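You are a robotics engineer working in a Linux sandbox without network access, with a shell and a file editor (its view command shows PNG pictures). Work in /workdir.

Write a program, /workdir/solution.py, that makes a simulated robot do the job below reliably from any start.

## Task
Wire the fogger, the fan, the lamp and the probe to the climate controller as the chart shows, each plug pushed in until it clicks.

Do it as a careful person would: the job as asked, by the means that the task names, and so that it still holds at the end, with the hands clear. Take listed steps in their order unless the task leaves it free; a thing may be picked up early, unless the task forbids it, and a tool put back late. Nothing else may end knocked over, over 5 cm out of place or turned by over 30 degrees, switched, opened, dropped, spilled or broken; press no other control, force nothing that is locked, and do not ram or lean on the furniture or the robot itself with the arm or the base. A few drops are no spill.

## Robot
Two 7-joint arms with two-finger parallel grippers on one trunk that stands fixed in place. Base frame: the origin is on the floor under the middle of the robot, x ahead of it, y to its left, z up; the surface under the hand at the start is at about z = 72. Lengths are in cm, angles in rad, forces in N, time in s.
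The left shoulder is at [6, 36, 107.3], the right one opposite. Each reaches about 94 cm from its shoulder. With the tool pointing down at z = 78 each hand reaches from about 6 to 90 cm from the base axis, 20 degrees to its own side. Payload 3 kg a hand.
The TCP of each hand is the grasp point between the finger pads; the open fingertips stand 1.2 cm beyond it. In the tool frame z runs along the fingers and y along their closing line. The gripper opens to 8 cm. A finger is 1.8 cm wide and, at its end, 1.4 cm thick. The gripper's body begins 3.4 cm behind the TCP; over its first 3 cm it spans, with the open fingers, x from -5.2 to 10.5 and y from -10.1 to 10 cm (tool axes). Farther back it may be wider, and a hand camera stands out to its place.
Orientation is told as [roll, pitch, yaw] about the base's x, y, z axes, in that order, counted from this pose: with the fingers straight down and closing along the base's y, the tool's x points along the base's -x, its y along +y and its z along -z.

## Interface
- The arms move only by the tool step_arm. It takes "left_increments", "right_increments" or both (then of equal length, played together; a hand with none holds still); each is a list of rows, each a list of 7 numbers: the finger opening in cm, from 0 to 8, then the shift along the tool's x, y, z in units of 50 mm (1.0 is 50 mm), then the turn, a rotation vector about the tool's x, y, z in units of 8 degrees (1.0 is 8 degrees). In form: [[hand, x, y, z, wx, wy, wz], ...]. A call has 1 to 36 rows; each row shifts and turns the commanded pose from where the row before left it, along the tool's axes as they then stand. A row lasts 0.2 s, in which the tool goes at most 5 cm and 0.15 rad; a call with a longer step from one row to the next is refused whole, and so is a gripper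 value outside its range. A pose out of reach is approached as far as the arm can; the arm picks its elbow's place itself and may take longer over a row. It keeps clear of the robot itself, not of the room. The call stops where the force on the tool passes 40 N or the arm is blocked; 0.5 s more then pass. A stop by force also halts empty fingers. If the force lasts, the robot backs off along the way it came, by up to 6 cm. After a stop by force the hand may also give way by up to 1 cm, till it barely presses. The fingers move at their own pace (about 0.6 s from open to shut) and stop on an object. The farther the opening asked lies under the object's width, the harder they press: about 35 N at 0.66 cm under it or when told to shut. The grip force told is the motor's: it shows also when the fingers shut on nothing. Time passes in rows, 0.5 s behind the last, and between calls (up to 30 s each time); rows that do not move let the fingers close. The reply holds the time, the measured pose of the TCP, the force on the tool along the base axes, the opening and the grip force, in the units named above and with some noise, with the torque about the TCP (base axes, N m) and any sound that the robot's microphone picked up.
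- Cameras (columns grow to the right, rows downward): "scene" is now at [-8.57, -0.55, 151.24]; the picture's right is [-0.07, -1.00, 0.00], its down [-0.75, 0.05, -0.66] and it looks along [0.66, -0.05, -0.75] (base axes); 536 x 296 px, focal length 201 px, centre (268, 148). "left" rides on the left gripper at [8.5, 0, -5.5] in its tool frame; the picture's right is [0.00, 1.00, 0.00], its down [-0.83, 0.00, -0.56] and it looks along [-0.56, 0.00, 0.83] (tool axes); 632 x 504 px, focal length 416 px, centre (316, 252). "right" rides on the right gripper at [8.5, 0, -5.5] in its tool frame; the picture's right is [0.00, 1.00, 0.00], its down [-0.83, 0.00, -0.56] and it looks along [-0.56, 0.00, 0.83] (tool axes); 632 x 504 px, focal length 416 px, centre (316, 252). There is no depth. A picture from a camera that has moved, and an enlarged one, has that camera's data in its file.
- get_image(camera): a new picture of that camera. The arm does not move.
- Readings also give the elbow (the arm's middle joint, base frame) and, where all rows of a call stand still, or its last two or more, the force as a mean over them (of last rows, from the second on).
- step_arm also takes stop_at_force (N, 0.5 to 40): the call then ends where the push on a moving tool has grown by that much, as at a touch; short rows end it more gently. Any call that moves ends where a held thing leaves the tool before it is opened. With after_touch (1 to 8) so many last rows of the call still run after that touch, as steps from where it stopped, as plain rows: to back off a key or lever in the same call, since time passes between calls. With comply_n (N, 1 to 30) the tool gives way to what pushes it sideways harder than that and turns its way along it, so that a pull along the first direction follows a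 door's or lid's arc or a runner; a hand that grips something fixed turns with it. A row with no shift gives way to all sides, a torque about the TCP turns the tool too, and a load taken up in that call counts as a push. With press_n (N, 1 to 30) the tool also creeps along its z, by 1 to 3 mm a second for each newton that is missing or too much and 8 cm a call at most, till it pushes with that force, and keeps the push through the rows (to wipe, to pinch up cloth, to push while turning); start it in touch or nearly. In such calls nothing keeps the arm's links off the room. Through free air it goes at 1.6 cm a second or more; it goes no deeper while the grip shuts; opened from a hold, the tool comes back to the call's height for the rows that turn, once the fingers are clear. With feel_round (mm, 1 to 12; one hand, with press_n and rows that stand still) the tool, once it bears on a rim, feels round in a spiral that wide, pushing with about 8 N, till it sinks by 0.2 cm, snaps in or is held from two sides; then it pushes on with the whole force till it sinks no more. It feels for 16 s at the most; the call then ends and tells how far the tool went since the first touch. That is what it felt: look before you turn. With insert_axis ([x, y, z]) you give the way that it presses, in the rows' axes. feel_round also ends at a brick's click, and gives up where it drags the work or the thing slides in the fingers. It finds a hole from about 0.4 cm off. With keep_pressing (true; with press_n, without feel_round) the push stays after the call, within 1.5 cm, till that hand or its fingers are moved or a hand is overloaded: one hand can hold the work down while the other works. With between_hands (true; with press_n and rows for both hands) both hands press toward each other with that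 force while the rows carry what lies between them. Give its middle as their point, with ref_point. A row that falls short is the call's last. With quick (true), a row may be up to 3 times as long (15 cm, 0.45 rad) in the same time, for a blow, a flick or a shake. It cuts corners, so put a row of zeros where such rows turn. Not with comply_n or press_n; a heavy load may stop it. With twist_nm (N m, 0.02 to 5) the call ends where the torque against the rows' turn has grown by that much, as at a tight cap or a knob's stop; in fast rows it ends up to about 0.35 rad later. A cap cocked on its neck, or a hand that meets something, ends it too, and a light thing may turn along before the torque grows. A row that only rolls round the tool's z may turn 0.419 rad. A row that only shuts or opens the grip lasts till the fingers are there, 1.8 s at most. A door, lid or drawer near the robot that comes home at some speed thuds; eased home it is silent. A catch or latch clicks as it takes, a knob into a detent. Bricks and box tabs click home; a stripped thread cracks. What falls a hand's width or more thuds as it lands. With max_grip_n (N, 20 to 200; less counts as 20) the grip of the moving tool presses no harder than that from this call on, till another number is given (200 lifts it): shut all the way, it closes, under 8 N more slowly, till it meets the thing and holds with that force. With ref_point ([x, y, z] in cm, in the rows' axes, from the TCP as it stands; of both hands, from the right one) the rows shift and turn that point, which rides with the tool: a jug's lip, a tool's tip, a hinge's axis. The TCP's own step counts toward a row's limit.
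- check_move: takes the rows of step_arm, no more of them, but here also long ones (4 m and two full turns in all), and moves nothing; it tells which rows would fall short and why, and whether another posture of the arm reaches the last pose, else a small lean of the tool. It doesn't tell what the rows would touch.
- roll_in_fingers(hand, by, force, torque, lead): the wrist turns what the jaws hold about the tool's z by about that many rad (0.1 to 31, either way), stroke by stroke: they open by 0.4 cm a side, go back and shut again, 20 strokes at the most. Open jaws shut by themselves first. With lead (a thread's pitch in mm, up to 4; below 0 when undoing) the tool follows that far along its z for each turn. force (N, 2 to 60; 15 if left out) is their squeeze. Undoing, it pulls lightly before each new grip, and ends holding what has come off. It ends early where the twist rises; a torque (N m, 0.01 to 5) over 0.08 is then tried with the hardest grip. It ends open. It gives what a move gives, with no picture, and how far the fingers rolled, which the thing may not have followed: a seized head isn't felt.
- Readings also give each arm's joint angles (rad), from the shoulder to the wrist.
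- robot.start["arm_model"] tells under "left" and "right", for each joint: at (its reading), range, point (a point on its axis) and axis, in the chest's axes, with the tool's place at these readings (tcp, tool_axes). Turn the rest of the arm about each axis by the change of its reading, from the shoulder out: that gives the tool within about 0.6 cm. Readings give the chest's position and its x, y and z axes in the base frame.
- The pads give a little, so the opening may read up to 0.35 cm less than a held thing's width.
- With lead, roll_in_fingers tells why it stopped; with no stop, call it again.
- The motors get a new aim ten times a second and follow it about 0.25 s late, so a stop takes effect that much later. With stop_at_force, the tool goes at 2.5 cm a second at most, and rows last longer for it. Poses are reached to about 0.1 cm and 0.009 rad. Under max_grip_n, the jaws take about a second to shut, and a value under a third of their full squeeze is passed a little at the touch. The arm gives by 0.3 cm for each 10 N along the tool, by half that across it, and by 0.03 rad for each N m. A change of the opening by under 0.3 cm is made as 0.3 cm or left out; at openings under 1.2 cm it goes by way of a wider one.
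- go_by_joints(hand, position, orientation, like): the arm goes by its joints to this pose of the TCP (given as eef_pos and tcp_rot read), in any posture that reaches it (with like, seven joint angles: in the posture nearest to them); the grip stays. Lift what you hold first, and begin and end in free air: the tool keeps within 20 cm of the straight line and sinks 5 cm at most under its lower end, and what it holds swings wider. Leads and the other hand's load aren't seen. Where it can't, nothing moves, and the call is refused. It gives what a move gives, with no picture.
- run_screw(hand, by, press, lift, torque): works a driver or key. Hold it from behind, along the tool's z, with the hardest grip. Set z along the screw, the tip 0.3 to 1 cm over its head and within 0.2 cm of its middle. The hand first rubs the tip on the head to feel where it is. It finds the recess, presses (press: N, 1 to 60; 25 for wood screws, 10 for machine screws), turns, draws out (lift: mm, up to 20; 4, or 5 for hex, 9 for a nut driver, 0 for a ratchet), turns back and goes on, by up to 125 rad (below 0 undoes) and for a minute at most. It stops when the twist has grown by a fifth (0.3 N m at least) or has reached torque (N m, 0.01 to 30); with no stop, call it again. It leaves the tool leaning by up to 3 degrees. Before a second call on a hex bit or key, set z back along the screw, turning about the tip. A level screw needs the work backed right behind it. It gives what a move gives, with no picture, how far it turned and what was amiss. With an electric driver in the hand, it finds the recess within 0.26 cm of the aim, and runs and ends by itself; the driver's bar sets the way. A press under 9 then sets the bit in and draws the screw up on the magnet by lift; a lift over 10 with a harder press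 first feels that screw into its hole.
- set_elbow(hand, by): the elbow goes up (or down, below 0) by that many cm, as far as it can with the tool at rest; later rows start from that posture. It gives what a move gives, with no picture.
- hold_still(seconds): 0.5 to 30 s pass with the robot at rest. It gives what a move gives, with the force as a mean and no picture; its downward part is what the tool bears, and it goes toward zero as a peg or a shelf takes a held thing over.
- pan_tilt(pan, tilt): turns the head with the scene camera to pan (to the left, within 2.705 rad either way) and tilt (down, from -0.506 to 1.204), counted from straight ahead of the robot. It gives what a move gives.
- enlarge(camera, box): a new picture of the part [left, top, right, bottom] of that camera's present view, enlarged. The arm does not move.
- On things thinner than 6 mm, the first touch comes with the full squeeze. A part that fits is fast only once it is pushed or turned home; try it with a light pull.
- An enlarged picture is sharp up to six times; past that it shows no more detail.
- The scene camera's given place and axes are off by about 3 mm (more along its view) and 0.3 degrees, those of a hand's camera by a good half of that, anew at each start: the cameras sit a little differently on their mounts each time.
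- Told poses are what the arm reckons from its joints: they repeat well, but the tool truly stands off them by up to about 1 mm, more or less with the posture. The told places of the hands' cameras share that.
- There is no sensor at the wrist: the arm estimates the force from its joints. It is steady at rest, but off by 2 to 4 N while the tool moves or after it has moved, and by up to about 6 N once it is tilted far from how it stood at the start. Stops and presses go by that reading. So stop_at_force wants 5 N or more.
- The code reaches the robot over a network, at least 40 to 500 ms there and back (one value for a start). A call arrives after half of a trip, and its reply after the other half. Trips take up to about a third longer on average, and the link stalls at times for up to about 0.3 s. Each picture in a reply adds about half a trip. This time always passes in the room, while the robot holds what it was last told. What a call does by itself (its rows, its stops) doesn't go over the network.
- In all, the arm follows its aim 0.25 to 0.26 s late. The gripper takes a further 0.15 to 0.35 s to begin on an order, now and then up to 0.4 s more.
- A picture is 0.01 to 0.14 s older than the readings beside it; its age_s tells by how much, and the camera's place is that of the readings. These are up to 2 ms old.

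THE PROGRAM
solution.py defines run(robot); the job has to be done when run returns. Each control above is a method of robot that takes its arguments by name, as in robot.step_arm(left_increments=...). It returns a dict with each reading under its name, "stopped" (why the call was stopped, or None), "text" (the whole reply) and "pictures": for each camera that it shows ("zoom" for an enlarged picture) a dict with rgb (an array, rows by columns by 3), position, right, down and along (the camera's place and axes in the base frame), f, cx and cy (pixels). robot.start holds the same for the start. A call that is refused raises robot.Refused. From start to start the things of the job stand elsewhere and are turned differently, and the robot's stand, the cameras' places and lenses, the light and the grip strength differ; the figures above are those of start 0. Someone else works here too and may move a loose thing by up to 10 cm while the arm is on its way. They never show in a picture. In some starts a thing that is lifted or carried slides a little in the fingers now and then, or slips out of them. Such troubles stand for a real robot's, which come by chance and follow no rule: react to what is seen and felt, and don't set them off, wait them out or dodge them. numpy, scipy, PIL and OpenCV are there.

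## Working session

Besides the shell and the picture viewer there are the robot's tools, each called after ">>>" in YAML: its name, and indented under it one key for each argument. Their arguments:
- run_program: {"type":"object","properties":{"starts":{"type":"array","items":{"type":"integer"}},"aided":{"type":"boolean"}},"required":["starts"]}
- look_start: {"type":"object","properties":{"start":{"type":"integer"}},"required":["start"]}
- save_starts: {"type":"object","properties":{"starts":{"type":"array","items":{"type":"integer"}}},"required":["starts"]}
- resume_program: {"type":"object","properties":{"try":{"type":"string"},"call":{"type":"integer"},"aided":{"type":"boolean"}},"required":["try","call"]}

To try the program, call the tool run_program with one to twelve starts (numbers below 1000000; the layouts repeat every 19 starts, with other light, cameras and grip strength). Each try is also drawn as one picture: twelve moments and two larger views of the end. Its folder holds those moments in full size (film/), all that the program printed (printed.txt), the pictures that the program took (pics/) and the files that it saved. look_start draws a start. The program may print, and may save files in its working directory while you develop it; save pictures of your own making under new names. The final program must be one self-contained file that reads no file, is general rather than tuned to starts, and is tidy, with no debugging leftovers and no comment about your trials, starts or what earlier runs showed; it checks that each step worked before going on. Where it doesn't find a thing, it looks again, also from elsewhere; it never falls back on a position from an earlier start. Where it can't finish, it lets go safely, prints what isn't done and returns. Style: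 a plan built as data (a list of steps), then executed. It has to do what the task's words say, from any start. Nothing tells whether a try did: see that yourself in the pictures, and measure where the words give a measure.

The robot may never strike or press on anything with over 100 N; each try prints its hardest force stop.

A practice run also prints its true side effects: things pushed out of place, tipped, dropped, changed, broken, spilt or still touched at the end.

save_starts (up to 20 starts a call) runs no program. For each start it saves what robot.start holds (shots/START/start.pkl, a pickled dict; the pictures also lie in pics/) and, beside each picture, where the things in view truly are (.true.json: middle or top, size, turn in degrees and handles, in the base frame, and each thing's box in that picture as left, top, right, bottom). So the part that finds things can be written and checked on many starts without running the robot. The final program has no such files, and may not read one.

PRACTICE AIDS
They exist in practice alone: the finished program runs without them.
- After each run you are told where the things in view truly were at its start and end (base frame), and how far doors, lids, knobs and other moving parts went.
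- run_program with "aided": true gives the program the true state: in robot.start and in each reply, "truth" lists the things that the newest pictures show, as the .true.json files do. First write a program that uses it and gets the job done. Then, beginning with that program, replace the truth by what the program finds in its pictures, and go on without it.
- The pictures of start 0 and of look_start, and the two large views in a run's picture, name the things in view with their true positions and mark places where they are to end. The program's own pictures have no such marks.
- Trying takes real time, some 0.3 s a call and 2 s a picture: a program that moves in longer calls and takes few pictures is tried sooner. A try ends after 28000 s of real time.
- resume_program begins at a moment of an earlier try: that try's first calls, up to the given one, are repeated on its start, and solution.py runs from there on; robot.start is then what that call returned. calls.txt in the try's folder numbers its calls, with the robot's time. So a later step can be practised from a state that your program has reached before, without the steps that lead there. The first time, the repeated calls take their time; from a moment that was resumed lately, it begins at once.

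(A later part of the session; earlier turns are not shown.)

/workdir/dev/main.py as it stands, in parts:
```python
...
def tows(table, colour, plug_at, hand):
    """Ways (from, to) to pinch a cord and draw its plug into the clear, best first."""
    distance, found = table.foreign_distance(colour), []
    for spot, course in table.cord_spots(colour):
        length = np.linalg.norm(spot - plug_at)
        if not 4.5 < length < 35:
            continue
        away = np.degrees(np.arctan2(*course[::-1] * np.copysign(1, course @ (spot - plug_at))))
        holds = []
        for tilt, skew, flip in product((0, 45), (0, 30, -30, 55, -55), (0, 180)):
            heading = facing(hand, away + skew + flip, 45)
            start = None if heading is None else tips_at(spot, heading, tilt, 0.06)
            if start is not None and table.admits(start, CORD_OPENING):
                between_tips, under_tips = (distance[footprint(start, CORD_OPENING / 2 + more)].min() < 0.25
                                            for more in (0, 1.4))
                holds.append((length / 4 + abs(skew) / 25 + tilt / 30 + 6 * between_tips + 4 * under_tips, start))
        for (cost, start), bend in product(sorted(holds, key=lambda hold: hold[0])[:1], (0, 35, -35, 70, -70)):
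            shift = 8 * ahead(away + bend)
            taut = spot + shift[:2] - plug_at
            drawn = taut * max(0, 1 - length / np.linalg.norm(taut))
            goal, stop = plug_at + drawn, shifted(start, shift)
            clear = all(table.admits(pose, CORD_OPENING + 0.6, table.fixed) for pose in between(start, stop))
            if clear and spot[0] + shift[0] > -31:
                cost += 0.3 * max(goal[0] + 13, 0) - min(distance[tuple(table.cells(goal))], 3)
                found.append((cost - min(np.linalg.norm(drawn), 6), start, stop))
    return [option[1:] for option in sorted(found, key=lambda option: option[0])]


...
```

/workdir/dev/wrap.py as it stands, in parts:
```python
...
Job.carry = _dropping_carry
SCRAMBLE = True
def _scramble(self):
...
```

```bash
cd /workdir && sed -n 250,345p runs/029_start6007/trace.txt | sed "s/ j \[[^]]*\]//" | cut -c1-190; cat tmp/mont.py; cat tmp/t22.py
```

```text
 148  226.0       Plug(blue [-21.15 -41.91 0.7] [-94.01 -0 -0] q1.00) TRUE-est [0.16 -0.02 0] yaw -94.0 tilt 90
 148  226.0       Plug(yellow [-14.77 -55.32 0.7] [-73.76 -0 0] q1.00) TRUE-est [0.02 0.31 1.5] yaw -75.0 tilt 95
 148  226.0 connect blue/left
 148  226.0   try_connecting blue/left
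 148  226.0     survey left (0, 0, 0)
 149  228.7         . step r 4  [-17 -58.98 36.05 -89.87 0.24 33.98] F [0.6, 0.6, -0.6] w 8.02 el 46 
 150  230.9         . step l 4  [-17.09 -1.77 35.97 90.06 0 34.03] F [-1.1, 0.9, 1.7] w 8.02 el 113 
 151  230.9         . get_image {'camera': 'left'}
 151  230.9       Plug(blue [-17.07 14.85 0.7] [87.53 0 0] q1.00) TRUE-est [-0.2 -0.07 0] yaw 88.0 tilt 90
 151  230.9       Plug(red [-20.33 14.18 0.7] [79.31 0 -0] q1.00) TRUE-est [-0.14 -0.1 0] yaw 79.0 tilt 90
 151  230.9       Plug(green [-5.92 14.38 0.7] [82.4 -0 -0] q0.97) TRUE-est [-0.15 0.25 0] yaw 83.0 tilt 90
 151  230.9       Plug(yellow [-18.89 8.33 0.7] [89.48 0 0] q1.00) TRUE-est [-0.16 -0.05 0] yaw 89.0 tilt 90
 151  230.9     plug_at_socket View blue/left
 151  230.9     best_grasp blue/left Plug(blue [-17.07 14.85 0.7] [87.53 0 0] q1.00)
 152  230.9       -> Grasp([-17.25 14.74 1.6 32.53 0 45] open 5.6 straight False cost 7.7)
 152  230.9     dislodge blue/left Plug(blue [-17.07 14.85 0.7] [87.53 0 0] q1.00)
 152  230.9       tow blue/left [-17.07 14.85]
 155  236.6           . step l 10  [-17.15 3.91 8.24 90.52 0 0.06] F [0.0, 1.4, 0.0] w 1.75 el 113 
 156  240.4           . step l 14 {'stop_at_force': 5} [-17.03 4.09 1.63 90.52 0.11 0.06] F [-1.2, 1.6, 2.5] w 1.75 el 113 ommanded pose now lies on the row's line, as far along as the tool 
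 157  241.7           . step l 2  [-17.06 4.08 1.63 90.52 0.11 0.06] F [-1.4, 1.4, 2.8] w 0.0 el 113 
 158  247.5           . step l 12 {'stop_at_force': 10.0} [-12.46 -2.34 2.02 90.52 0.11 0.06] F [-1.3, 0.3, 1.3] w 0.0 el 110 
 159  249.0           . step l 2  [-12.46 -2.34 2.03 90.52 0.11 0.06] F [-1.3, 0.3, 1.3] w 2.39 el 110 
 160  252.5           . step l 5 {'stop_at_force': 10.0} [-12.45 -2.31 8.99 90.52 0 0.06] F [0.7, 0.2, 0.4] w 2.39 el 111 
 162  258.2           . step l 7 {'stop_at_force': 10.0} [-14.4 -2.16 20.77 90.65 -0.17 14.78] F [-0.3, 1.1, 1.4] w 2.39 el 112 
 164  260.3           . step l 6  [-16.95 -2.03 36.07 89.93 0.24 33.69] F [0.2, 0.9, 1.3] w 2.39 el 113 
 164  260.3         -> True
 164  260.3       -> True
 164  260.3   try_connecting blue/left
 164  260.3     survey left (0, 0, 0)
 165  261.7         . step l 1  [-16.98 -1.92 35.95 90.02 -0.14 34.32] F [0.3, 1.3, 0.9] w 8.02 el 113 
 166  261.7         . get_image {'camera': 'left'}
 166  261.7       Plug(blue [-16.97 14.82 0.7] [92.13 -0 0] q1.00) TRUE-est [-0.2 -0.03 0] yaw 93.0 tilt 90
 166  261.7       Plug(red [-20.33 14.2 0.7] [79.3 0 -0] q1.00) TRUE-est [-0.13 -0.13 0] yaw 79.0 tilt 90
 166  261.7       Plug(green [-5.92 14.4 0.7] [83.25 -0 -0] q0.99) TRUE-est [-0.15 0.22 0] yaw 83.0 tilt 90
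 166  261.7       Plug(yellow [-17.96 8.34 0.7] [86.17 -0 0] q0.94) TRUE-est [-0.19 -0.06 -0] yaw 85.0 tilt 90
 166  261.7     plug_at_socket View blue/left
 166  261.7     best_grasp blue/left Plug(blue [-16.97 14.82 0.7] [92.13 -0 0] q1.00)
 167  261.7       -> Grasp([-17.16 15.09 1.6 37.13 0 45] open 5.6 straight False cost 8.1)
 167  261.7     dislodge blue/left Plug(blue [-16.97 14.82 0.7] [92.13 -0 0] q1.00)
 167  261.7       tow blue/left [-16.97 14.82]
 170  266.5           . step l 10  [-16.89 2.93 8.28 85.02 0.23 -0.11] F [-0.4, 0.2, 1.1] w 1.75 el 113 
 171  270.4           . step l 15 {'stop_at_force': 5} [-16.69 3.02 1.65 85.59 -0.17 0.11] F [-0.3, 0.9, 1.5] w 1.75 el 112 ommanded pose now lies on the row's line, as far along as the tool
 172  271.9           . step l 2  [-16.73 3.01 1.63 85.59 -0.17 0.11] F [-0.3, 1.2, 3.1] w 0.0 el 112 
 173  277.0           . step l 12 {'stop_at_force': 10.0} [-12.76 -3.9 2.05 85.19 0.11 -0] F [-0.3, 0.5, 1.0] w 0.0 el 109 
 174  278.5           . step l 2  [-12.77 -3.89 2.05 85.19 0.11 0.11] F [-0.3, 0.5, 0.9] w 2.39 el 109 
 175  282.0           . step l 5 {'stop_at_force': 10.0} [-12.77 -3.84 8.91 85.19 0.11 0.11] F [0.4, 0.4, 1.2] w 2.39 el 110 
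 177  287.8           . step l 7 {'stop_at_force': 10.0} [-14.58 -2.99 20.8 87.56 0.28 14.73] F [0.6, 0.9, -0.2] w 2.39 el 112 
 179  289.9           . step l 6  [-17.13 -1.99 36.08 89.7 -0.62 33.81] F [0.0, 2.1, 1.0] w 2.39 el 114 
 179  289.9         -> True
 179  289.9       -> True
 179  289.9   try_connecting blue/left
 179  289.9     survey left (0, 0, 0)
 180  291.3         . step l 1  [-16.98 -2.06 35.94 90.18 0.43 34.21] F [-0.2, 1.5, 0.6] w 7.94 el 113 
 181  291.3         . get_image {'camera': 'left'}
 181  291.3       Plug(blue [-16.93 14.81 0.7] [92.66 -0 0] q1.00) TRUE-est [-0.14 -0.02 0] yaw 93.0 tilt 90
 181  291.3       Plug(red [-20.32 14.21 0.7] [78.64 0 -0] q1.00) TRUE-est [-0.15 -0.13 0] yaw 79.0 tilt 90
 181  291.3       Plug(green [-5.91 14.4 0.7] [82.02 -0 -0] q1.00) TRUE-est [-0.16 0.23 0] yaw 83.0 tilt 90
 181  291.3       Plug(yellow [-17.67 8.32 0.7] [89.92 -0 0] q0.96) TRUE-est [-0.18 -0.04 -0] yaw 89.0 tilt 90
 181  291.3     plug_at_socket View blue/left
 181  291.3     best_grasp blue/left Plug(blue [-16.93 14.81 0.7] [92.66 -0 0] q1.00)
 182  291.3       -> Grasp([-16.73 14.3 1.6 147.66 0 45] open 5.6 straight False cost 8.1)
 182  291.3     hover blue/left Plug(blue [-16.93 14.81 0.7] [92.66 -0 0] q1.00) Grasp([-16.73 14.3 1.6 147.66 0 45] open 5.6 straight False cost 8.1)
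 184  295.8         . step l 11  [-16.7 14.3 8.7 147.68 -0.08 44.98] F [0.4, -1.2, 0.0] w 5.55 el 110 
 185  295.8         . get_image {'camera': 'left'}
 185  295.8     lead_across View Plug(blue [-16.99 14.71 0.7] [92.7 -0 -0] q1.00) -2.65 0.45
 185  295.8     pick blue/left Plug(blue [-16.93 14.81 0.7] [92.66 -0 0] q1.00) Plug(blue [-16.99 14.71 0.7] [92.7 -0 -0] q1.00) Grasp([-16.73 14.3 1.6 147.66 0 45] open 5.6 straight False c
 186  299.9         . step l 15 {'stop_at_force': 6} [-16.74 14.16 1.57 147.62 -0.08 45.03] F [0.5, -0.2, 2.4] w 5.55 el 110 
 187  301.8         . step l 2  [-16.76 14.15 1.57 147.59 0 44.98] F [0.3, 0.1, 2.1] w 1.29 el 110 
 188  304.3         . step l 2 {'stop_at_force': 10.0} [-16.72 14.19 6.06 147.59 0 44.98] F [1.2, -0.2, 0.2] w 1.29 el 110 
 189  304.3         . get_image {'camera': 'left'}
 189  304.3       measure_held left View
 190  304.3           . enlarge {'camera': 'left', 'box': [179, 284, 455, 504]}
 190  304.3         held Plug(blue [-17.95 14.97 5.11] [149.15 0.08 -0.04] q0.82) rel Plug(blue [1.46 -0 -0.95] [1.56 0.08 -0.02] q0.82) TRUE-est [-0.12 0.01 0.09] yaw 149.0 tilt 90
 190  304.3       lead_across View Plug(blue [-17.95 14.97 5.11] [149.15 0.08 -0.04] q0.82) -1.10 0.45
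 190  304.3     plug_in blue/left Plug(blue [-16.93 14.81 0.7] [92.66 -0 0] q1.00)
 190  304.3       choose_roll blue/left
 191  304.3         -> 15
 191  304.3       carry blue/left [-7.9 2.32 6.84 -1.56 15 46.02]
 193  309.8           . step l 16 {'stop_at_force': 10.0} [-11.33 6.94 6.55 56.02 9.27 45.56] F [-1.2, 3.3, 0.8] w 1.29 el 106 
 194  312.9           . step l 10 {'stop_at_force': 10.0} [-7.89 2.23 6.89 -1.67 15.24 46.05] F [0.1, 3.0, 2.1] w 1.29 el 107 
 195  312.9         . get_image {'camera': 'left'}
 196  312.9         . enlarge {'camera': 'left', 'box': [256, 112, 393, 221]}
 196  312.9       fit_ring View [0 2.5 4]
 196  312.9         -> ([0.04 2.53 3.92], 1.00)
 196  312.9       measure_held left View
 197  312.9           . enlarge {'camera': 'left', 'box': [182, 265, 451, 480]}
 197  312.9         held Plug(blue [-6.2 2.42 6.02] [0.25 15.28 1.56] q0.82) rel Plug(blue [1.66 0.01 -0.93] [1.85 0.08 0] q0.82) TRUE-est [-0.13 -0 0.08] yaw 0.0 tilt 91
 198  315.6         . step l 5  [-4.5 2.37 4.69 -1.98 14.75 46.11] F [0.4, 2.9, 2.1] w 1.29 el 107 
 199  319.6         . step l 10 {'press_n': 25, 'feel_round': 3} [-3.18 2.34 4.85 -1.58 15.09 44.42] F [-2.7, 2.9, 1.5] w 1.29 el 107  or is held from two sides; the commanded pose is now th
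 199  319.6       let_go blue/left
 200  321.1           . step l 2  [-3.18 2.35 4.75 -1.52 15.09 44.42] F [-0.7, 2.1, 0.5] w 2.58 el 107 
 201  323.4           . step l 8  [-7.65 2.36 11.78 -1.52 15.09 44.42] F [0.3, 2.4, 1.9] w 2.58 el 108 
 202  323.4           . get_image {'camera': 'left'}
 202  323.4         is_home blue/left View
 203  323.4             . enlarge {'camera': 'left', 'box': [254, 161, 458, 323]}
 203  323.4           plug_at_socket View blue/left
"""mont.py RUN:call,call RUN:call ... -> tmp/a.png (nearest picture to each call)"""
import sys,glob,os,cv2,numpy as np
sys.path[:0]=['/workdir/tmp']; import pics
L=[]
for a in sys.argv[1:]:
    r,ns=a.split(':'); run=os.path.basename(glob.glob('/workdir/runs/'+r+'*')[0]); F=pics.files(run)
    for n in ns.split(','):
        k=min(F,key=lambda m:abs(m-int(n))); L.append((run[-4:],k,F[k]))
n=2 if len(L)<=4 else 3 if len(L)<=9 else 4; w=min(632,1500//n); h=w*504//632; out=[]
for r,k,f in L:
    im=cv2.resize(cv2.imread(f),(w,h),interpolation=cv2.INTER_AREA); cv2.putText(im,f"{r} {k}",(5,20),0,0.6,(0,0,255),2); out.append(im)
while len(out)%n: out.append(out[0]*0)
cv2.imwrite('/workdir/tmp/a.png',np.vstack([np.hstack(out[i:i+n]) for i in range(0,len(out),n)]))
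"""t22.py RUN:call:hand:colour ... : planned grasp / tow on a survey picture"""
import sys,glob,os,time
sys.path[:0]=['/workdir/dev','/workdir/tmp']
import numpy as np, cv2, main as M, pics, t13
ims=[]
for a in sys.argv[1:]:
    r,n,hand,col=a.split(':'); run=os.path.basename(glob.glob('/workdir/runs/'+r+'*')[0]); tr,o,ax,m=t13.bench(run)
    F=pics.files(run); k=min(F,key=lambda q:abs(q-int(n))); v=M.View(pics.load(run,k),o,ax,m[hand])
    plugs=[p for c in v.masks for p in M.lying_plugs(v,c)]; T=M.Table(plugs,M.Table.cords_in(v))
    p=next((p for p in plugs if p.colour==col),None); t=time.time()
    if p: at=p.middle[:2]; g=M.grasps(T,p,hand); print(a,'grasps',len(g),[(round(x.cost,1),x.skew,x.opening) for x in g[:3]])
    else:
        anchor=np.array([-4,2.5]); at=max([s for s,_ in T.cord_spots(col)],key=lambda s:np.linalg.norm(s-anchor)); print(a,'unseen',at)
    W=M.tows(T,col,at,hand); print(len(W),round(time.time()-t,2),[np.round(w,1) for w in W[0]] if W else None)
    im=v.rgb[...,::-1].astype(np.uint8).copy(); P=lambda q:tuple(v.project(np.r_[q[:2],0.2]).astype(int))
    for s,e in W[:1]: cv2.arrowedLine(im,P(s),P(e),(255,255,255),2)
    cv2.circle(im,P(at),5,(0,0,0),1); ims.append(cv2.resize(im,(480,383)))
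while len(ims)%3: ims.append(ims[0]*0)
cv2.imwrite('/workdir/tmp/a.png',np.vstack([np.hstack(ims[i:i+3]) for i in range(0,len(ims),3)]))
```

```bash
cd /workdir && sed -i 's/tilt \/ 30 + 6 \* between_tips + 4 \* under_tips/tilt \/ 30 + 3 * between_tips + 8 * under_tips/' dev/main.py && grep -n "between_tips +" dev/main.py && python3 tmp/t22.py 029_start6007:151:left:blue 029_start6007:166:left:blue 029_start6007:285:right:red 029_start6004:244:right:blue 028_start6007:300:right:red 028_start6006:260:right:red
```

```text
674:                holds.append((length / 4 + abs(skew) / 25 + tilt / 30 + 3 * between_tips + 8 * under_tips, start))
029_start6007:151:left:blue grasps 15 [(np.float64(7.7), 55, 5.6), (np.float64(8.1), 55, 5.6), (np.float64(8.2), 55, 5.6)]
168 0.47 [array([-17.3,   1.8,   1.5,  30.8,   0. ,  45. ]), array([-13.2,  -5.1,   1.5,  30.8,   0. ,  45. ])]
029_start6007:166:left:blue grasps 11 [(np.float64(8.1), 55, 5.6), (np.float64(8.3), 65, 6.4), (np.float64(8.6), 55, 5.6)]
151 0.48 [array([-16.7,   4. ,   1.3,  88.3,   0. ,   0. ]), array([-12.3,  -2.7,   1.3,  88.3,   0. ,   0. ])]
029_start6007:285:right:red unseen [-14.93513514 -53.26486486]
71 0.24 [array([ -14.3,  -47.2,    1.3, -106.2,    0. ,    0. ]), array([ -12.1,  -39.5,    1.3, -106.2,    0. ,    0. ])]
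029_start6004:244:right:blue grasps 3 [(np.float64(10.8), 65, 6.4), (np.float64(10.8), 65, 6.4), (np.float64(11.2), 65, 6.4)]
56 0.25 [array([-17.4, -41.1,   1.3, -25.8,   0. ,   0. ]), array([-18.7, -33.2,   1.3, -25.8,   0. ,   0. ])]
028_start6007:300:right:red grasps 2 [(np.float64(8.3), 65, 6.4), (np.float64(8.9), 65, 6.4)]
4 0.13 [array([ -17.8,  -52.3,    1.3, -131.6,    0. ,    0. ]), array([ -16.2,  -44.5,    1.3, -131.6,    0. ,    0. ])]
028_start6006:260:right:red grasps 121 [(np.float64(6.0), 0, 2.5), (np.float64(6.4), 0, 2.5), (np.float64(6.4), 0, 2.5)]
217 0.64 [array([-25.1,  13. ,   1.3, -82.5,   0. ,   0. ]), array([-24. ,   5.1,   1.3, -82.5,   0. ,   0. ])]
```

View /workdir/tmp/a.png

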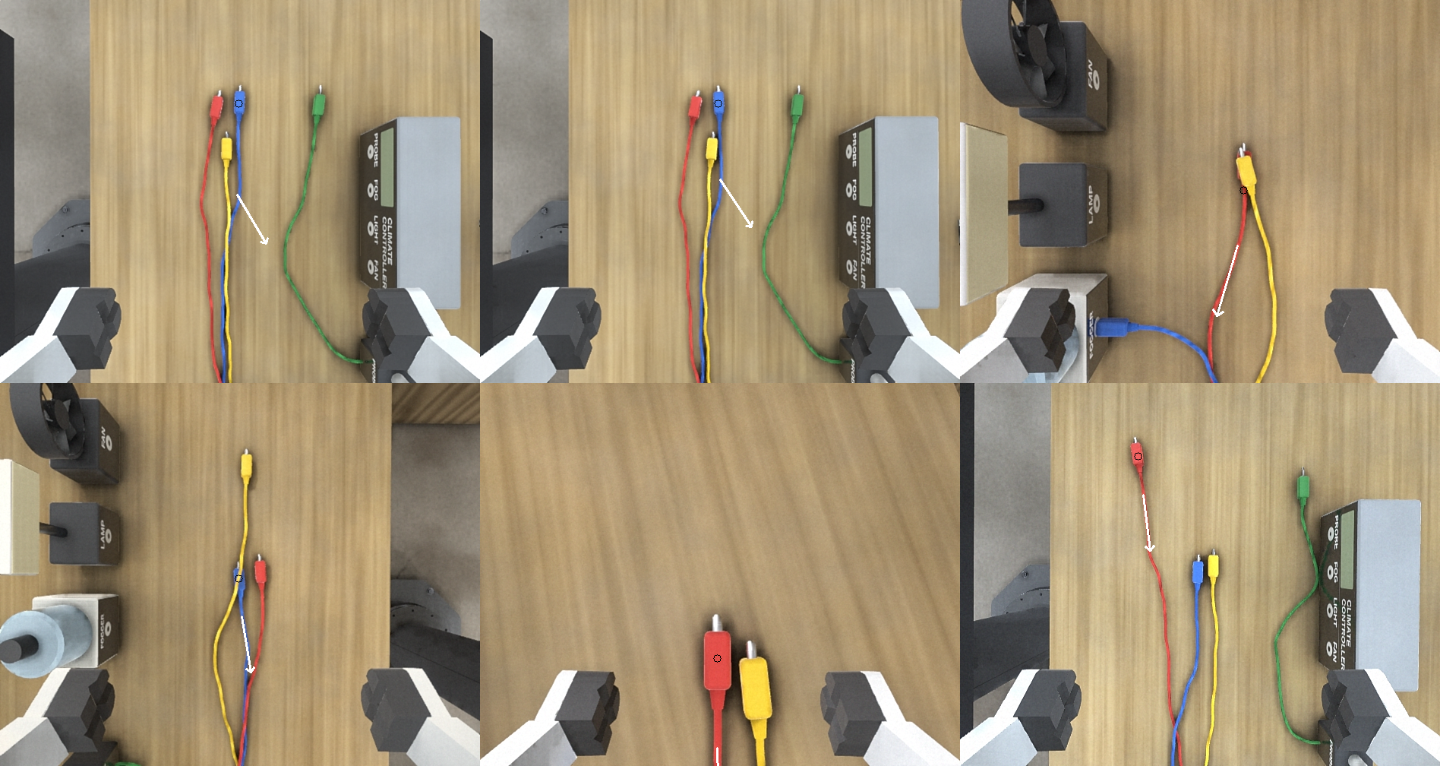

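```bash
cd /workdir && cp dev/main.py dev/main_v11.py && sed -i 's/^SCRAMBLE = True/SCRAMBLE = False/' dev/wrap.py && cp dev/main.py solution.py && python3 -m py_compile solution.py && python3 -m pyflakes solution.py 2>&1 | head; awk 'length>120' solution.py | wc -l; grep -n "open(\|truth" solution.py
```

```text
python3.13: No module named pyflakes
0
```

>>> run_program:
  starts: [7011,7012,7013,7014,7015,7016,7017,7018,7019,7020,7021,7022]

```text
start 7011: the program ran to its end; ended at 594 s after 412 calls; force stops 0; side effects: none; picture: runs/030_start7011/film.png
truly, at the start (base frame, cm): blue lead middle [53.8, 3.8, 72.2]; blue plug middle [50.8, 32.1, 72.7], turned 6.0 degrees; blue plug middle [56.6, -24.6, 72.7], turned -174.0 degrees; yellow lead middle [62.0, -4.5, 72.3]; yellow plug middle [66.5, 27.0, 72.7], turned -7.0 degrees; yellow plug middle [58.1, -36.2, 72.7], turned 172.0 degrees; red lead middle [65.6, 2.4, 72.2]; red plug middle [60.0, 37.3, 72.7], turned 5.0 degrees; red plug middle [70.7, -32.6, 72.7], turned -171.0 degrees; green lead middle [69.4, 13.7, 72.4]; green plug middle [72.5, 30.1, 72.7], turned -4.0 degrees
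truly, at the end (base frame, cm): blue lead middle [62.8, 3.6, 73.4]; blue plug middle [72.0, 25.5, 76.0], turned -89.0 degrees; blue plug middle [72.0, -17.0, 76.0], turned -90.0 degrees; yellow lead middle [62.0, -4.0, 73.4]; yellow plug middle [71.9, 20.5, 76.0], turned -90.0 degrees; yellow plug middle [72.0, -28.9, 76.0], turned -91.0 degrees; red lead middle [62.6, -11.2, 73.4]; red plug middle [72.0, 15.5, 76.0], turned -90.0 degrees; red plug middle [72.0, -41.0, 76.0], turned -90.0 degrees; green lead middle [65.9, 16.0, 73.5]; green plug middle [72.2, 30.5, 76.0], turned -90.0 degrees

start 7012: the program ran to its end; ended at 471 s after 351 calls; force stops 0; side effects: none; picture: runs/030_start7012/film.png
truly, at the start (base frame, cm): blue lead middle [42.4, 5.3, 72.2]; blue plug middle [43.6, 33.8, 72.7], turned -2.0 degrees; blue plug middle [41.2, -23.1, 72.7], turned 178.0 degrees; yellow lead middle [51.2, 0.1, 72.3]; yellow plug middle [47.6, 31.9, 72.7], turned 6.0 degrees; red lead middle [54.5, -5.0, 72.2]; red plug middle [55.1, 30.4, 72.7], turned -1.0 degrees; red plug middle [53.8, -40.4, 72.7], turned -176.0 degrees; green lead middle [61.1, 19.8, 72.4]; green plug middle [60.4, 41.6, 72.7], turned 4.0 degrees; wiring chart middle [90.0, -2.8, 90.3], turned -74.0 degrees
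truly, at the end (base frame, cm): blue lead middle [52.6, 3.9, 73.4]; blue plug middle [61.9, 25.5, 76.0], turned -88.0 degrees; blue plug middle [62.0, -16.9, 76.0], turned -91.0 degrees; yellow lead middle [51.8, -4.3, 73.4]; yellow plug middle [61.9, 20.5, 76.1], turned -90.0 degrees; yellow plug middle [62.0, -29.0, 76.0], turned -91.0 degrees; red lead middle [52.2, -12.0, 73.4]; red plug middle [61.9, 15.5, 76.0], turned -89.0 degrees; red plug middle [62.0, -40.9, 76.0], turned -91.0 degrees; green lead middle [55.7, 17.2, 73.1]; green plug middle [62.2, 30.5, 76.0], turned -90.0 degrees

start 7013: the program ran to its end; ended at 581 s after 417 calls; force stops 0; side effects: none; picture: runs/030_start7013/film.png
truly, at the start (base frame, cm): blue lead middle [60.8, -0.8, 72.2]; blue plug middle [60.7, 27.6, 72.7], turned 0.0 degrees; blue plug middle [60.8, -29.3, 72.7], turned -180.0 degrees; yellow lead middle [63.6, -16.6, 72.3]; yellow plug middle [63.1, 15.4, 72.7], turned -2.0 degrees; yellow plug middle [65.2, -48.6, 72.7], turned -177.0 degrees; red lead middle [48.0, 1.6, 72.2]; red plug middle [42.6, 36.6, 72.7], turned 9.0 degrees; red plug middle [53.4, -33.5, 72.7], turned -171.0 degrees; green lead middle [65.2, 12.2, 72.3]; green plug middle [65.9, 32.6, 72.7], turned 1.0 degrees
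truly, at the end (base frame, cm): blue lead middle [57.3, -0.9, 73.6]; blue plug middle [67.0, 20.5, 76.0], turned -89.0 degrees; blue plug middle [67.0, -22.0, 76.0], turned -90.0 degrees; yellow lead middle [57.4, -9.3, 73.3]; yellow plug middle [66.9, 15.5, 76.0], turned -91.0 degrees; yellow plug middle [67.0, -34.0, 76.0], turned -91.0 degrees; red lead middle [56.5, -17.6, 73.4]; red plug middle [67.0, 10.5, 76.0], turned -89.0 degrees; red plug middle [67.0, -46.0, 76.0], turned -90.0 degrees; green lead middle [60.6, 10.5, 73.0]; green plug middle [67.2, 25.5, 76.0], turned -90.0 degrees

start 7014: the program ran to its end; ended at 430 s after 312 calls; force stops 0; side effects: none; picture: runs/030_start7014/film.png
truly, at the start (base frame, cm): blue lead middle [49.5, 9.4, 72.2]; blue plug middle [47.5, -18.9, 72.7], turned 176.0 degrees; yellow lead middle [51.1, -3.3, 72.2]; yellow plug middle [53.8, 28.5, 72.7], turned -6.0 degrees; yellow plug middle [47.5, -35.0, 72.7], turned 174.0 degrees; red lead middle [51.9, -1.0, 72.4]; red plug middle [47.6, 34.1, 72.7], turned 3.0 degrees; red plug middle [54.5, -36.1, 72.7], turned -174.0 degrees; green lead middle [62.3, 16.8, 72.3]; green plug middle [65.5, 37.3, 72.7], turned -7.0 degrees
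truly, at the end (base frame, cm): blue lead middle [57.3, 4.1, 73.5]; blue plug middle [67.0, 25.5, 76.0], turned -89.0 degrees; blue plug middle [66.9, -17.0, 75.9], turned -91.0 degrees; yellow lead middle [56.7, -4.4, 73.5]; yellow plug middle [66.9, 20.5, 76.0], turned -89.0 degrees; yellow plug middle [67.0, -29.0, 76.0], turned -91.0 degrees; red lead middle [57.0, -12.4, 73.2]; red plug middle [67.0, 15.5, 76.0], turned -90.0 degrees; red plug middle [67.0, -40.9, 76.0], turned -91.0 degrees; green lead middle [60.2, 15.9, 73.1]; green plug middle [67.2, 30.5, 76.0], turned -90.0 degrees

start 7015: the program ran to its end; ended at 490 s after 320 calls; force stops 0; side effects: none; picture: runs/030_start7015/film.png
truly, at the start (base frame, cm): blue lead middle [47.8, -7.9, 72.2]; blue plug middle [41.9, 19.9, 72.7], turned 8.0 degrees; blue plug middle [54.0, -35.7, 72.7], turned -167.0 degrees; yellow lead middle [48.3, -21.9, 72.3]; yellow plug middle [52.2, 9.3, 72.7], turned 4.0 degrees; yellow plug middle [46.5, -53.5, 72.7], turned 173.0 degrees; red lead middle [46.0, -2.7, 72.3]; red plug middle [48.9, 32.4, 72.7], turned -5.0 degrees; red plug middle [42.7, -37.9, 72.7], turned 175.0 degrees; green lead middle [59.2, -2.2, 72.3]; green plug middle [62.2, 16.1, 72.7], turned -6.0 degrees
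truly, at the end (base frame, cm): blue lead middle [57.7, -11.1, 73.5]; blue plug middle [67.0, 10.5, 76.0], turned -90.0 degrees; blue plug middle [67.0, -31.9, 76.0], turned -91.0 degrees; yellow lead middle [57.2, -19.8, 73.5]; yellow plug middle [67.0, 5.5, 76.0], turned -89.0 degrees; yellow plug middle [67.0, -43.9, 76.0], turned -91.0 degrees; red lead middle [57.5, -26.5, 73.4]; red plug middle [67.0, 0.5, 76.0], turned -90.0 degrees; red plug middle [67.0, -56.0, 76.0], turned -90.0 degrees; green lead middle [60.2, 0.5, 73.2]; green plug middle [67.2, 15.5, 76.0], turned -90.0 degrees

start 7016: the program ran to its end; ended at 529 s after 398 calls; force stops 0; side effects: none; picture: runs/030_start7016/film.png
truly, at the start (base frame, cm): blue lead middle [62.6, 2.1, 72.2]; blue plug middle [59.8, 30.4, 72.7], turned 6.0 degrees; blue plug middle [65.3, -26.3, 72.7], turned -174.0 degrees; yellow lead middle [57.8, -5.3, 72.2]; yellow plug middle [52.7, 26.2, 72.7], turned 9.0 degrees; yellow plug middle [63.1, -36.9, 72.7], turned -171.0 degrees; red lead middle [47.8, 17.7, 72.2]; red plug middle [41.1, 52.5, 72.7], turned 11.0 degrees; red plug middle [54.4, -17.2, 72.7], turned -169.0 degrees; green lead middle [65.2, 23.8, 72.3]; green plug middle [62.3, 45.1, 72.7], turned 5.0 degrees
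truly, at the end (base frame, cm): blue lead middle [57.6, 9.2, 73.5]; blue plug middle [66.9, 30.5, 76.0], turned -89.0 degrees; blue plug middle [67.0, -12.0, 76.0], turned -90.0 degrees; yellow lead middle [57.0, 0.5, 73.4]; yellow plug middle [66.9, 25.5, 76.0], turned -89.0 degrees; yellow plug middle [67.0, -24.0, 76.0], turned -90.0 degrees; red lead middle [56.9, -7.5, 73.4]; red plug middle [67.0, 20.5, 76.0], turned -89.0 degrees; red plug middle [67.0, -35.9, 76.0], turned -92.0 degrees; green lead middle [60.6, 21.6, 73.1]; green plug middle [67.2, 35.5, 76.0], turned -90.0 degrees

start 7017: the program ran to its end; ended at 683 s after 461 calls; force stops 0; side effects: none; picture: runs/030_start7017/film.png
truly, at the start (base frame, cm): blue lead middle [54.7, -0.1, 72.3]; blue plug middle [48.5, 27.7, 72.7], turned 11.0 degrees; blue plug middle [60.2, -27.9, 72.7], turned -168.0 degrees; yellow lead middle [55.6, -10.7, 72.2]; yellow plug middle [58.8, 20.9, 72.7], turned 1.0 degrees; red lead middle [44.2, 1.1, 72.2]; red plug middle [44.3, 36.6, 72.7], turned 0.0 degrees; red plug middle [44.0, -34.4, 72.7], turned 180.0 degrees; green lead middle [61.3, 19.4, 72.4]; green plug middle [61.4, 41.3, 72.7], turned 2.0 degrees; wiring chart middle [87.6, -5.7, 90.3], turned -79.0 degrees
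truly, at the end (base frame, cm): blue lead middle [52.4, 3.9, 73.4]; blue plug middle [62.0, 25.5, 76.0], turned -89.0 degrees; blue plug middle [62.0, -17.0, 76.0], turned -91.0 degrees; yellow lead middle [51.7, -4.1, 73.5]; yellow plug middle [62.0, 20.5, 76.0], turned -89.0 degrees; yellow plug middle [62.0, -28.9, 76.0], turned -91.0 degrees; red lead middle [52.0, -12.6, 73.3]; red plug middle [61.9, 15.5, 76.0], turned -90.0 degrees; red plug middle [62.0, -40.9, 76.0], turned -91.0 degrees; green lead middle [55.8, 17.2, 73.2]; green plug middle [62.2, 30.5, 76.0], turned -90.0 degrees; wiring chart middle [87.6, -5.7, 90.3], turned -79.0 degrees
Trying again: the right arm was stopped: stopped in row 1 (right hand): the held thing left the tool; the commanded pose is now the measured one

start 7018: the program ran to its end; ended at 483 s after 326 calls; force stops 0; side effects: none; picture: runs/030_start7018/film.png
truly, at the start (base frame, cm): blue lead middle [59.6, -1.7, 72.2]; blue plug middle [54.6, 26.4, 72.7], turned 9.0 degrees; blue plug middle [64.5, -29.7, 72.7], turned -170.0 degrees; yellow lead middle [56.9, -13.6, 72.3]; yellow plug middle [57.4, 18.4, 72.9], turned -5.0 degrees; yellow plug middle [57.7, -45.5, 72.7], turned -179.0 degrees; red lead middle [49.3, 2.3, 72.2]; red plug middle [55.4, 37.2, 72.7], turned -12.0 degrees; red plug middle [43.2, -32.7, 72.7], turned 170.0 degrees; green lead middle [71.1, 8.5, 72.3]; green plug middle [69.1, 29.7, 72.7], turned 6.0 degrees
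truly, at the end (base frame, cm): blue lead middle [62.5, -6.0, 73.5]; blue plug middle [72.0, 15.5, 76.0], turned -90.0 degrees; blue plug middle [71.9, -26.9, 76.0], turned -92.0 degrees; yellow lead middle [62.1, -14.1, 73.4]; yellow plug middle [71.9, 10.5, 76.0], turned -89.0 degrees; yellow plug middle [72.0, -39.0, 76.0], turned -90.0 degrees; red lead middle [62.2, -22.7, 73.4]; red plug middle [72.0, 5.5, 76.0], turned -90.0 degrees; red plug middle [72.0, -51.0, 76.0], turned -90.0 degrees; green lead middle [65.4, 6.3, 73.1]; green plug middle [72.2, 20.5, 76.0], turned -90.0 degrees; wiring chart middle [99.4, -15.4, 90.3], turned -92.0 degrees

start 7019: the program ran to its end; ended at 684 s after 377 calls; force stops 0; side effects: none; picture: runs/030_start7019/film.png
truly, at the start (base frame, cm): blue lead middle [56.5, -1.6, 72.2]; blue plug middle [57.8, 26.9, 72.7], turned -3.0 degrees; blue plug middle [56.8, -30.0, 72.7], turned -176.0 degrees; yellow lead middle [52.3, -20.3, 72.3]; yellow plug middle [47.5, 11.2, 72.7], turned 1.0 degrees; yellow plug middle [57.3, -51.9, 72.7], turned -171.0 degrees; red lead middle [50.3, -1.5, 72.2]; red plug middle [49.8, 33.9, 72.7], turned 1.0 degrees; red plug middle [50.6, -36.9, 72.7], turned -180.0 degrees; green lead middle [61.7, 10.7, 72.5]; green plug middle [61.3, 32.6, 72.7], turned -6.0 degrees
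truly, at the end (base frame, cm): blue lead middle [53.0, -5.6, 73.4]; blue plug middle [62.0, 15.5, 76.0], turned -89.0 degrees; blue plug middle [62.0, -26.9, 76.0], turned -91.0 degrees; yellow lead middle [52.5, -14.9, 73.5]; yellow plug middle [61.9, 10.5, 76.0], turned -90.0 degrees; yellow plug middle [62.0, -38.9, 76.0], turned -91.0 degrees; red lead middle [53.0, -21.3, 73.1]; red plug middle [62.0, 5.5, 76.0], turned -89.0 degrees; red plug middle [62.0, -50.9, 76.0], turned -91.0 degrees; green lead middle [55.9, 7.7, 73.3]; green plug middle [62.2, 20.5, 76.0], turned -90.0 degrees

start 7020: the program ran to its end; ended at 623 s after 364 calls; force stops 0; side effects: none; picture: runs/030_start7020/film.png
truly, at the start (base frame, cm): blue lead middle [56.7, 6.2, 72.2]; blue plug middle [59.7, 34.5, 72.7], turned -8.0 degrees; blue plug middle [54.3, -22.2, 72.7], turned 176.0 degrees; yellow lead middle [46.0, 0.7, 72.2]; yellow plug middle [46.2, 32.7, 72.7], turned 0.0 degrees; yellow plug middle [45.9, -31.2, 72.7], turned 180.0 degrees; red lead middle [38.4, 15.2, 72.2]; red plug middle [44.9, 50.0, 72.7], turned -11.0 degrees; red plug middle [31.6, -19.6, 72.7], turned 169.0 degrees; green lead middle [60.8, 23.5, 72.4]; green plug middle [57.2, 37.8, 72.7], turned -23.0 degrees; wiring chart middle [88.0, 5.3, 90.3], turned -70.0 degrees
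truly, at the end (base frame, cm): blue lead middle [52.4, 9.1, 73.5]; blue plug middle [61.9, 30.4, 76.0], turned -88.0 degrees; blue plug middle [61.9, -12.0, 76.0], turned -90.0 degrees; yellow lead middle [51.7, 0.7, 73.6]; yellow plug middle [62.0, 25.5, 76.0], turned -89.0 degrees; yellow plug middle [62.0, -23.9, 76.0], turned -91.0 degrees; red lead middle [51.6, -7.7, 73.4]; red plug middle [62.0, 20.5, 76.0], turned -89.0 degrees; red plug middle [61.9, -36.0, 76.1], turned -90.0 degrees; green lead middle [60.1, 22.8, 72.8]; green plug middle [62.2, 35.5, 76.0], turned -89.0 degrees

start 7021: the program ran to its end; ended at 590 s after 372 calls; force stops 0; side effects: none; picture: runs/030_start7021/film.png
truly, at the start (base frame, cm): blue lead middle [56.5, -10.1, 72.2]; blue plug middle [53.2, 18.1, 72.7], turned 7.0 degrees; blue plug middle [59.8, -38.4, 72.7], turned -173.0 degrees; yellow lead middle [46.9, -14.4, 72.2]; yellow plug middle [45.2, 17.5, 72.7], turned 0.0 degrees; yellow plug middle [48.3, -46.4, 72.7], turned -177.0 degrees; red lead middle [45.6, 0.8, 72.3]; red plug middle [52.6, 35.1, 72.7], turned -9.0 degrees; red plug middle [39.8, -33.7, 72.7], turned 169.0 degrees; green lead middle [59.2, 7.2, 72.3]; green plug middle [61.5, 27.8, 72.7], turned -7.0 degrees; wiring chart middle [87.5, 1.4, 90.3], turned -83.0 degrees
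truly, at the end (base frame, cm): blue lead middle [52.5, -6.0, 73.5]; blue plug middle [62.0, 15.5, 76.0], turned -89.0 degrees; blue plug middle [61.9, -27.0, 76.0], turned -90.0 degrees; yellow lead middle [51.7, -14.4, 73.6]; yellow plug middle [62.0, 10.5, 76.0], turned -89.0 degrees; yellow plug middle [62.0, -39.0, 76.0], turned -90.0 degrees; red lead middle [51.6, -22.7, 73.3]; red plug middle [62.0, 5.5, 76.0], turned -90.0 degrees; red plug middle [62.0, -51.0, 76.0], turned -90.0 degrees; green lead middle [55.3, 5.6, 73.2]; green plug middle [62.2, 20.5, 76.0], turned -90.0 degrees

start 7022: the program ran to its end; ended at 616 s after 427 calls; force stops 0; side effects: none; picture: runs/030_start7022/film.png
truly, at the start (base frame, cm): blue lead middle [49.1, -4.6, 72.3]; blue plug middle [48.1, 23.8, 72.7], turned 6.0 degrees; yellow lead middle [57.2, -13.5, 72.2]; yellow plug middle [61.0, 18.2, 72.7], turned -14.0 degrees; yellow plug middle [55.3, -45.4, 72.7], turned 177.0 degrees; red lead middle [43.7, -1.1, 72.3]; red plug middle [51.5, 33.5, 72.7], turned -13.0 degrees; green lead middle [60.6, 7.8, 72.4]; green plug middle [57.0, 21.6, 72.7], turned -4.0 degrees; wiring chart middle [88.8, -15.6, 90.3], turned -99.0 degrees
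truly, at the end (base frame, cm): blue lead middle [52.5, -6.3, 73.4]; blue plug middle [61.9, 15.5, 76.0], turned -89.0 degrees; blue plug middle [62.0, -26.9, 76.0], turned -91.0 degrees; yellow lead middle [53.5, -13.3, 73.5]; yellow plug middle [62.0, 10.5, 76.0], turned -90.0 degrees; yellow plug middle [62.0, -38.9, 76.0], turned -91.0 degrees; red lead middle [51.4, -22.9, 73.3]; red plug middle [62.0, 5.5, 76.0], turned -89.0 degrees; red plug middle [62.0, -51.0, 76.0], turned -90.0 degrees; green lead middle [56.5, 5.6, 73.9]; green plug middle [62.2, 20.5, 76.0], turned -90.0 degrees; wiring chart middle [88.8, -15.6, 90.3], turned -99.0 degrees
```

View /workdir/runs/030_start7017/film.png

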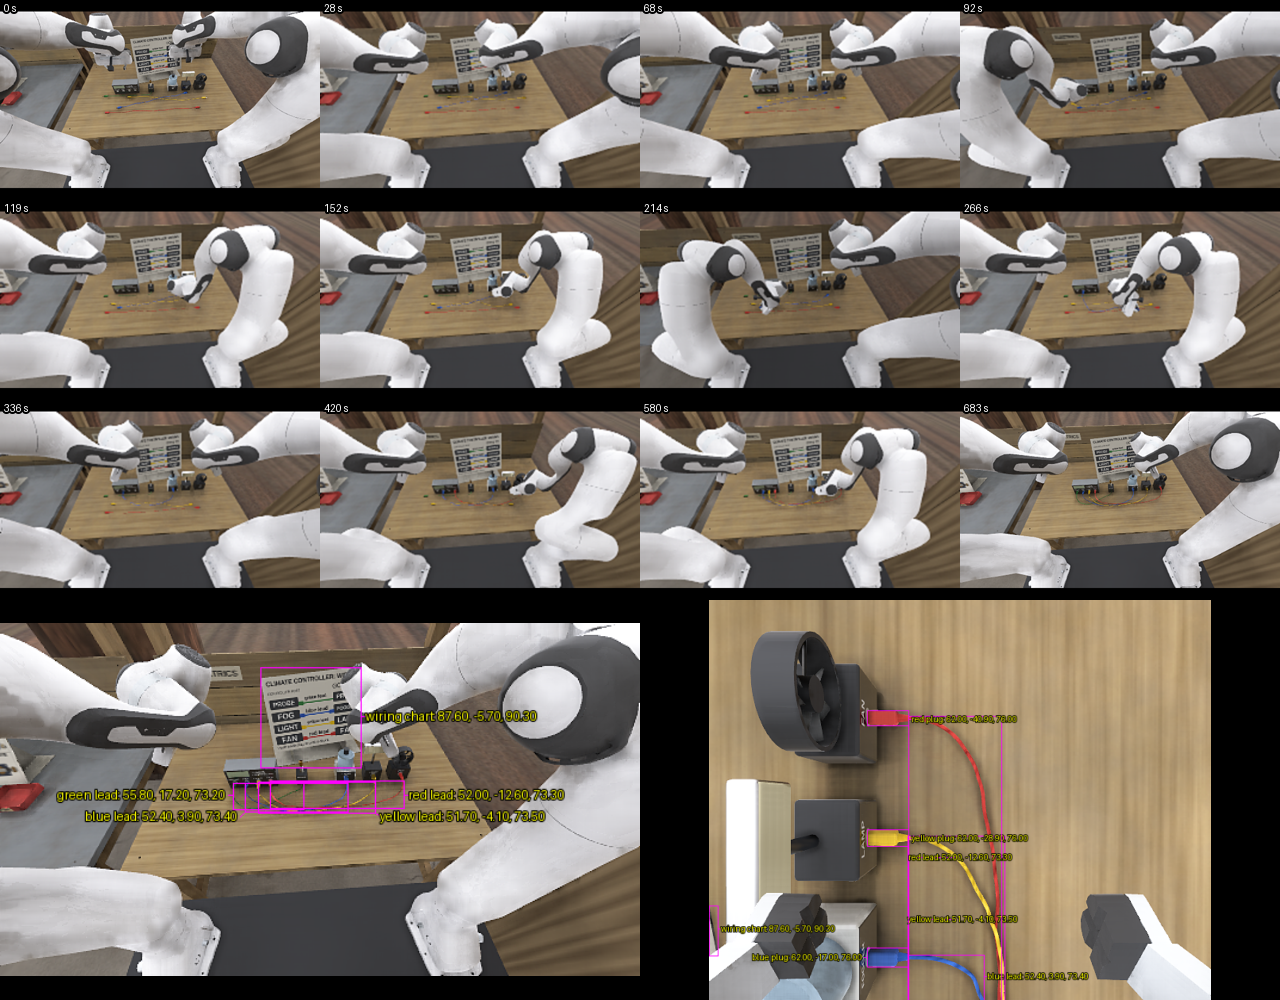

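```bash
cd /workdir && ls runs/030_start7017 && head -5 runs/030_start7017/calls.txt | cut -c1-250; for d in runs/030_*; do echo "$d $(grep -c -i 'snap\|click' $d/calls.txt) $(grep -c -i 'thud' $d/calls.txt)"; done
```

```text
calls.txt
film
film.png
pics
printed.txt
solution.py
1 1.4 s step_arm
2 1.6 s get_image
3 3.6 s step_arm
4 3.7 s get_image
5 4.0 s get_image
runs/030_start7011 0 0
runs/030_start7012 0 0
runs/030_start7013 0 0
runs/030_start7014 0 0
runs/030_start7015 0 0
runs/030_start7016 0 0
runs/030_start7017 0 0
runs/030_start7018 0 0
runs/030_start7019 0 0
runs/030_start7020 0 0
runs/030_start7021 0 0
runs/030_start7022 0 0
```

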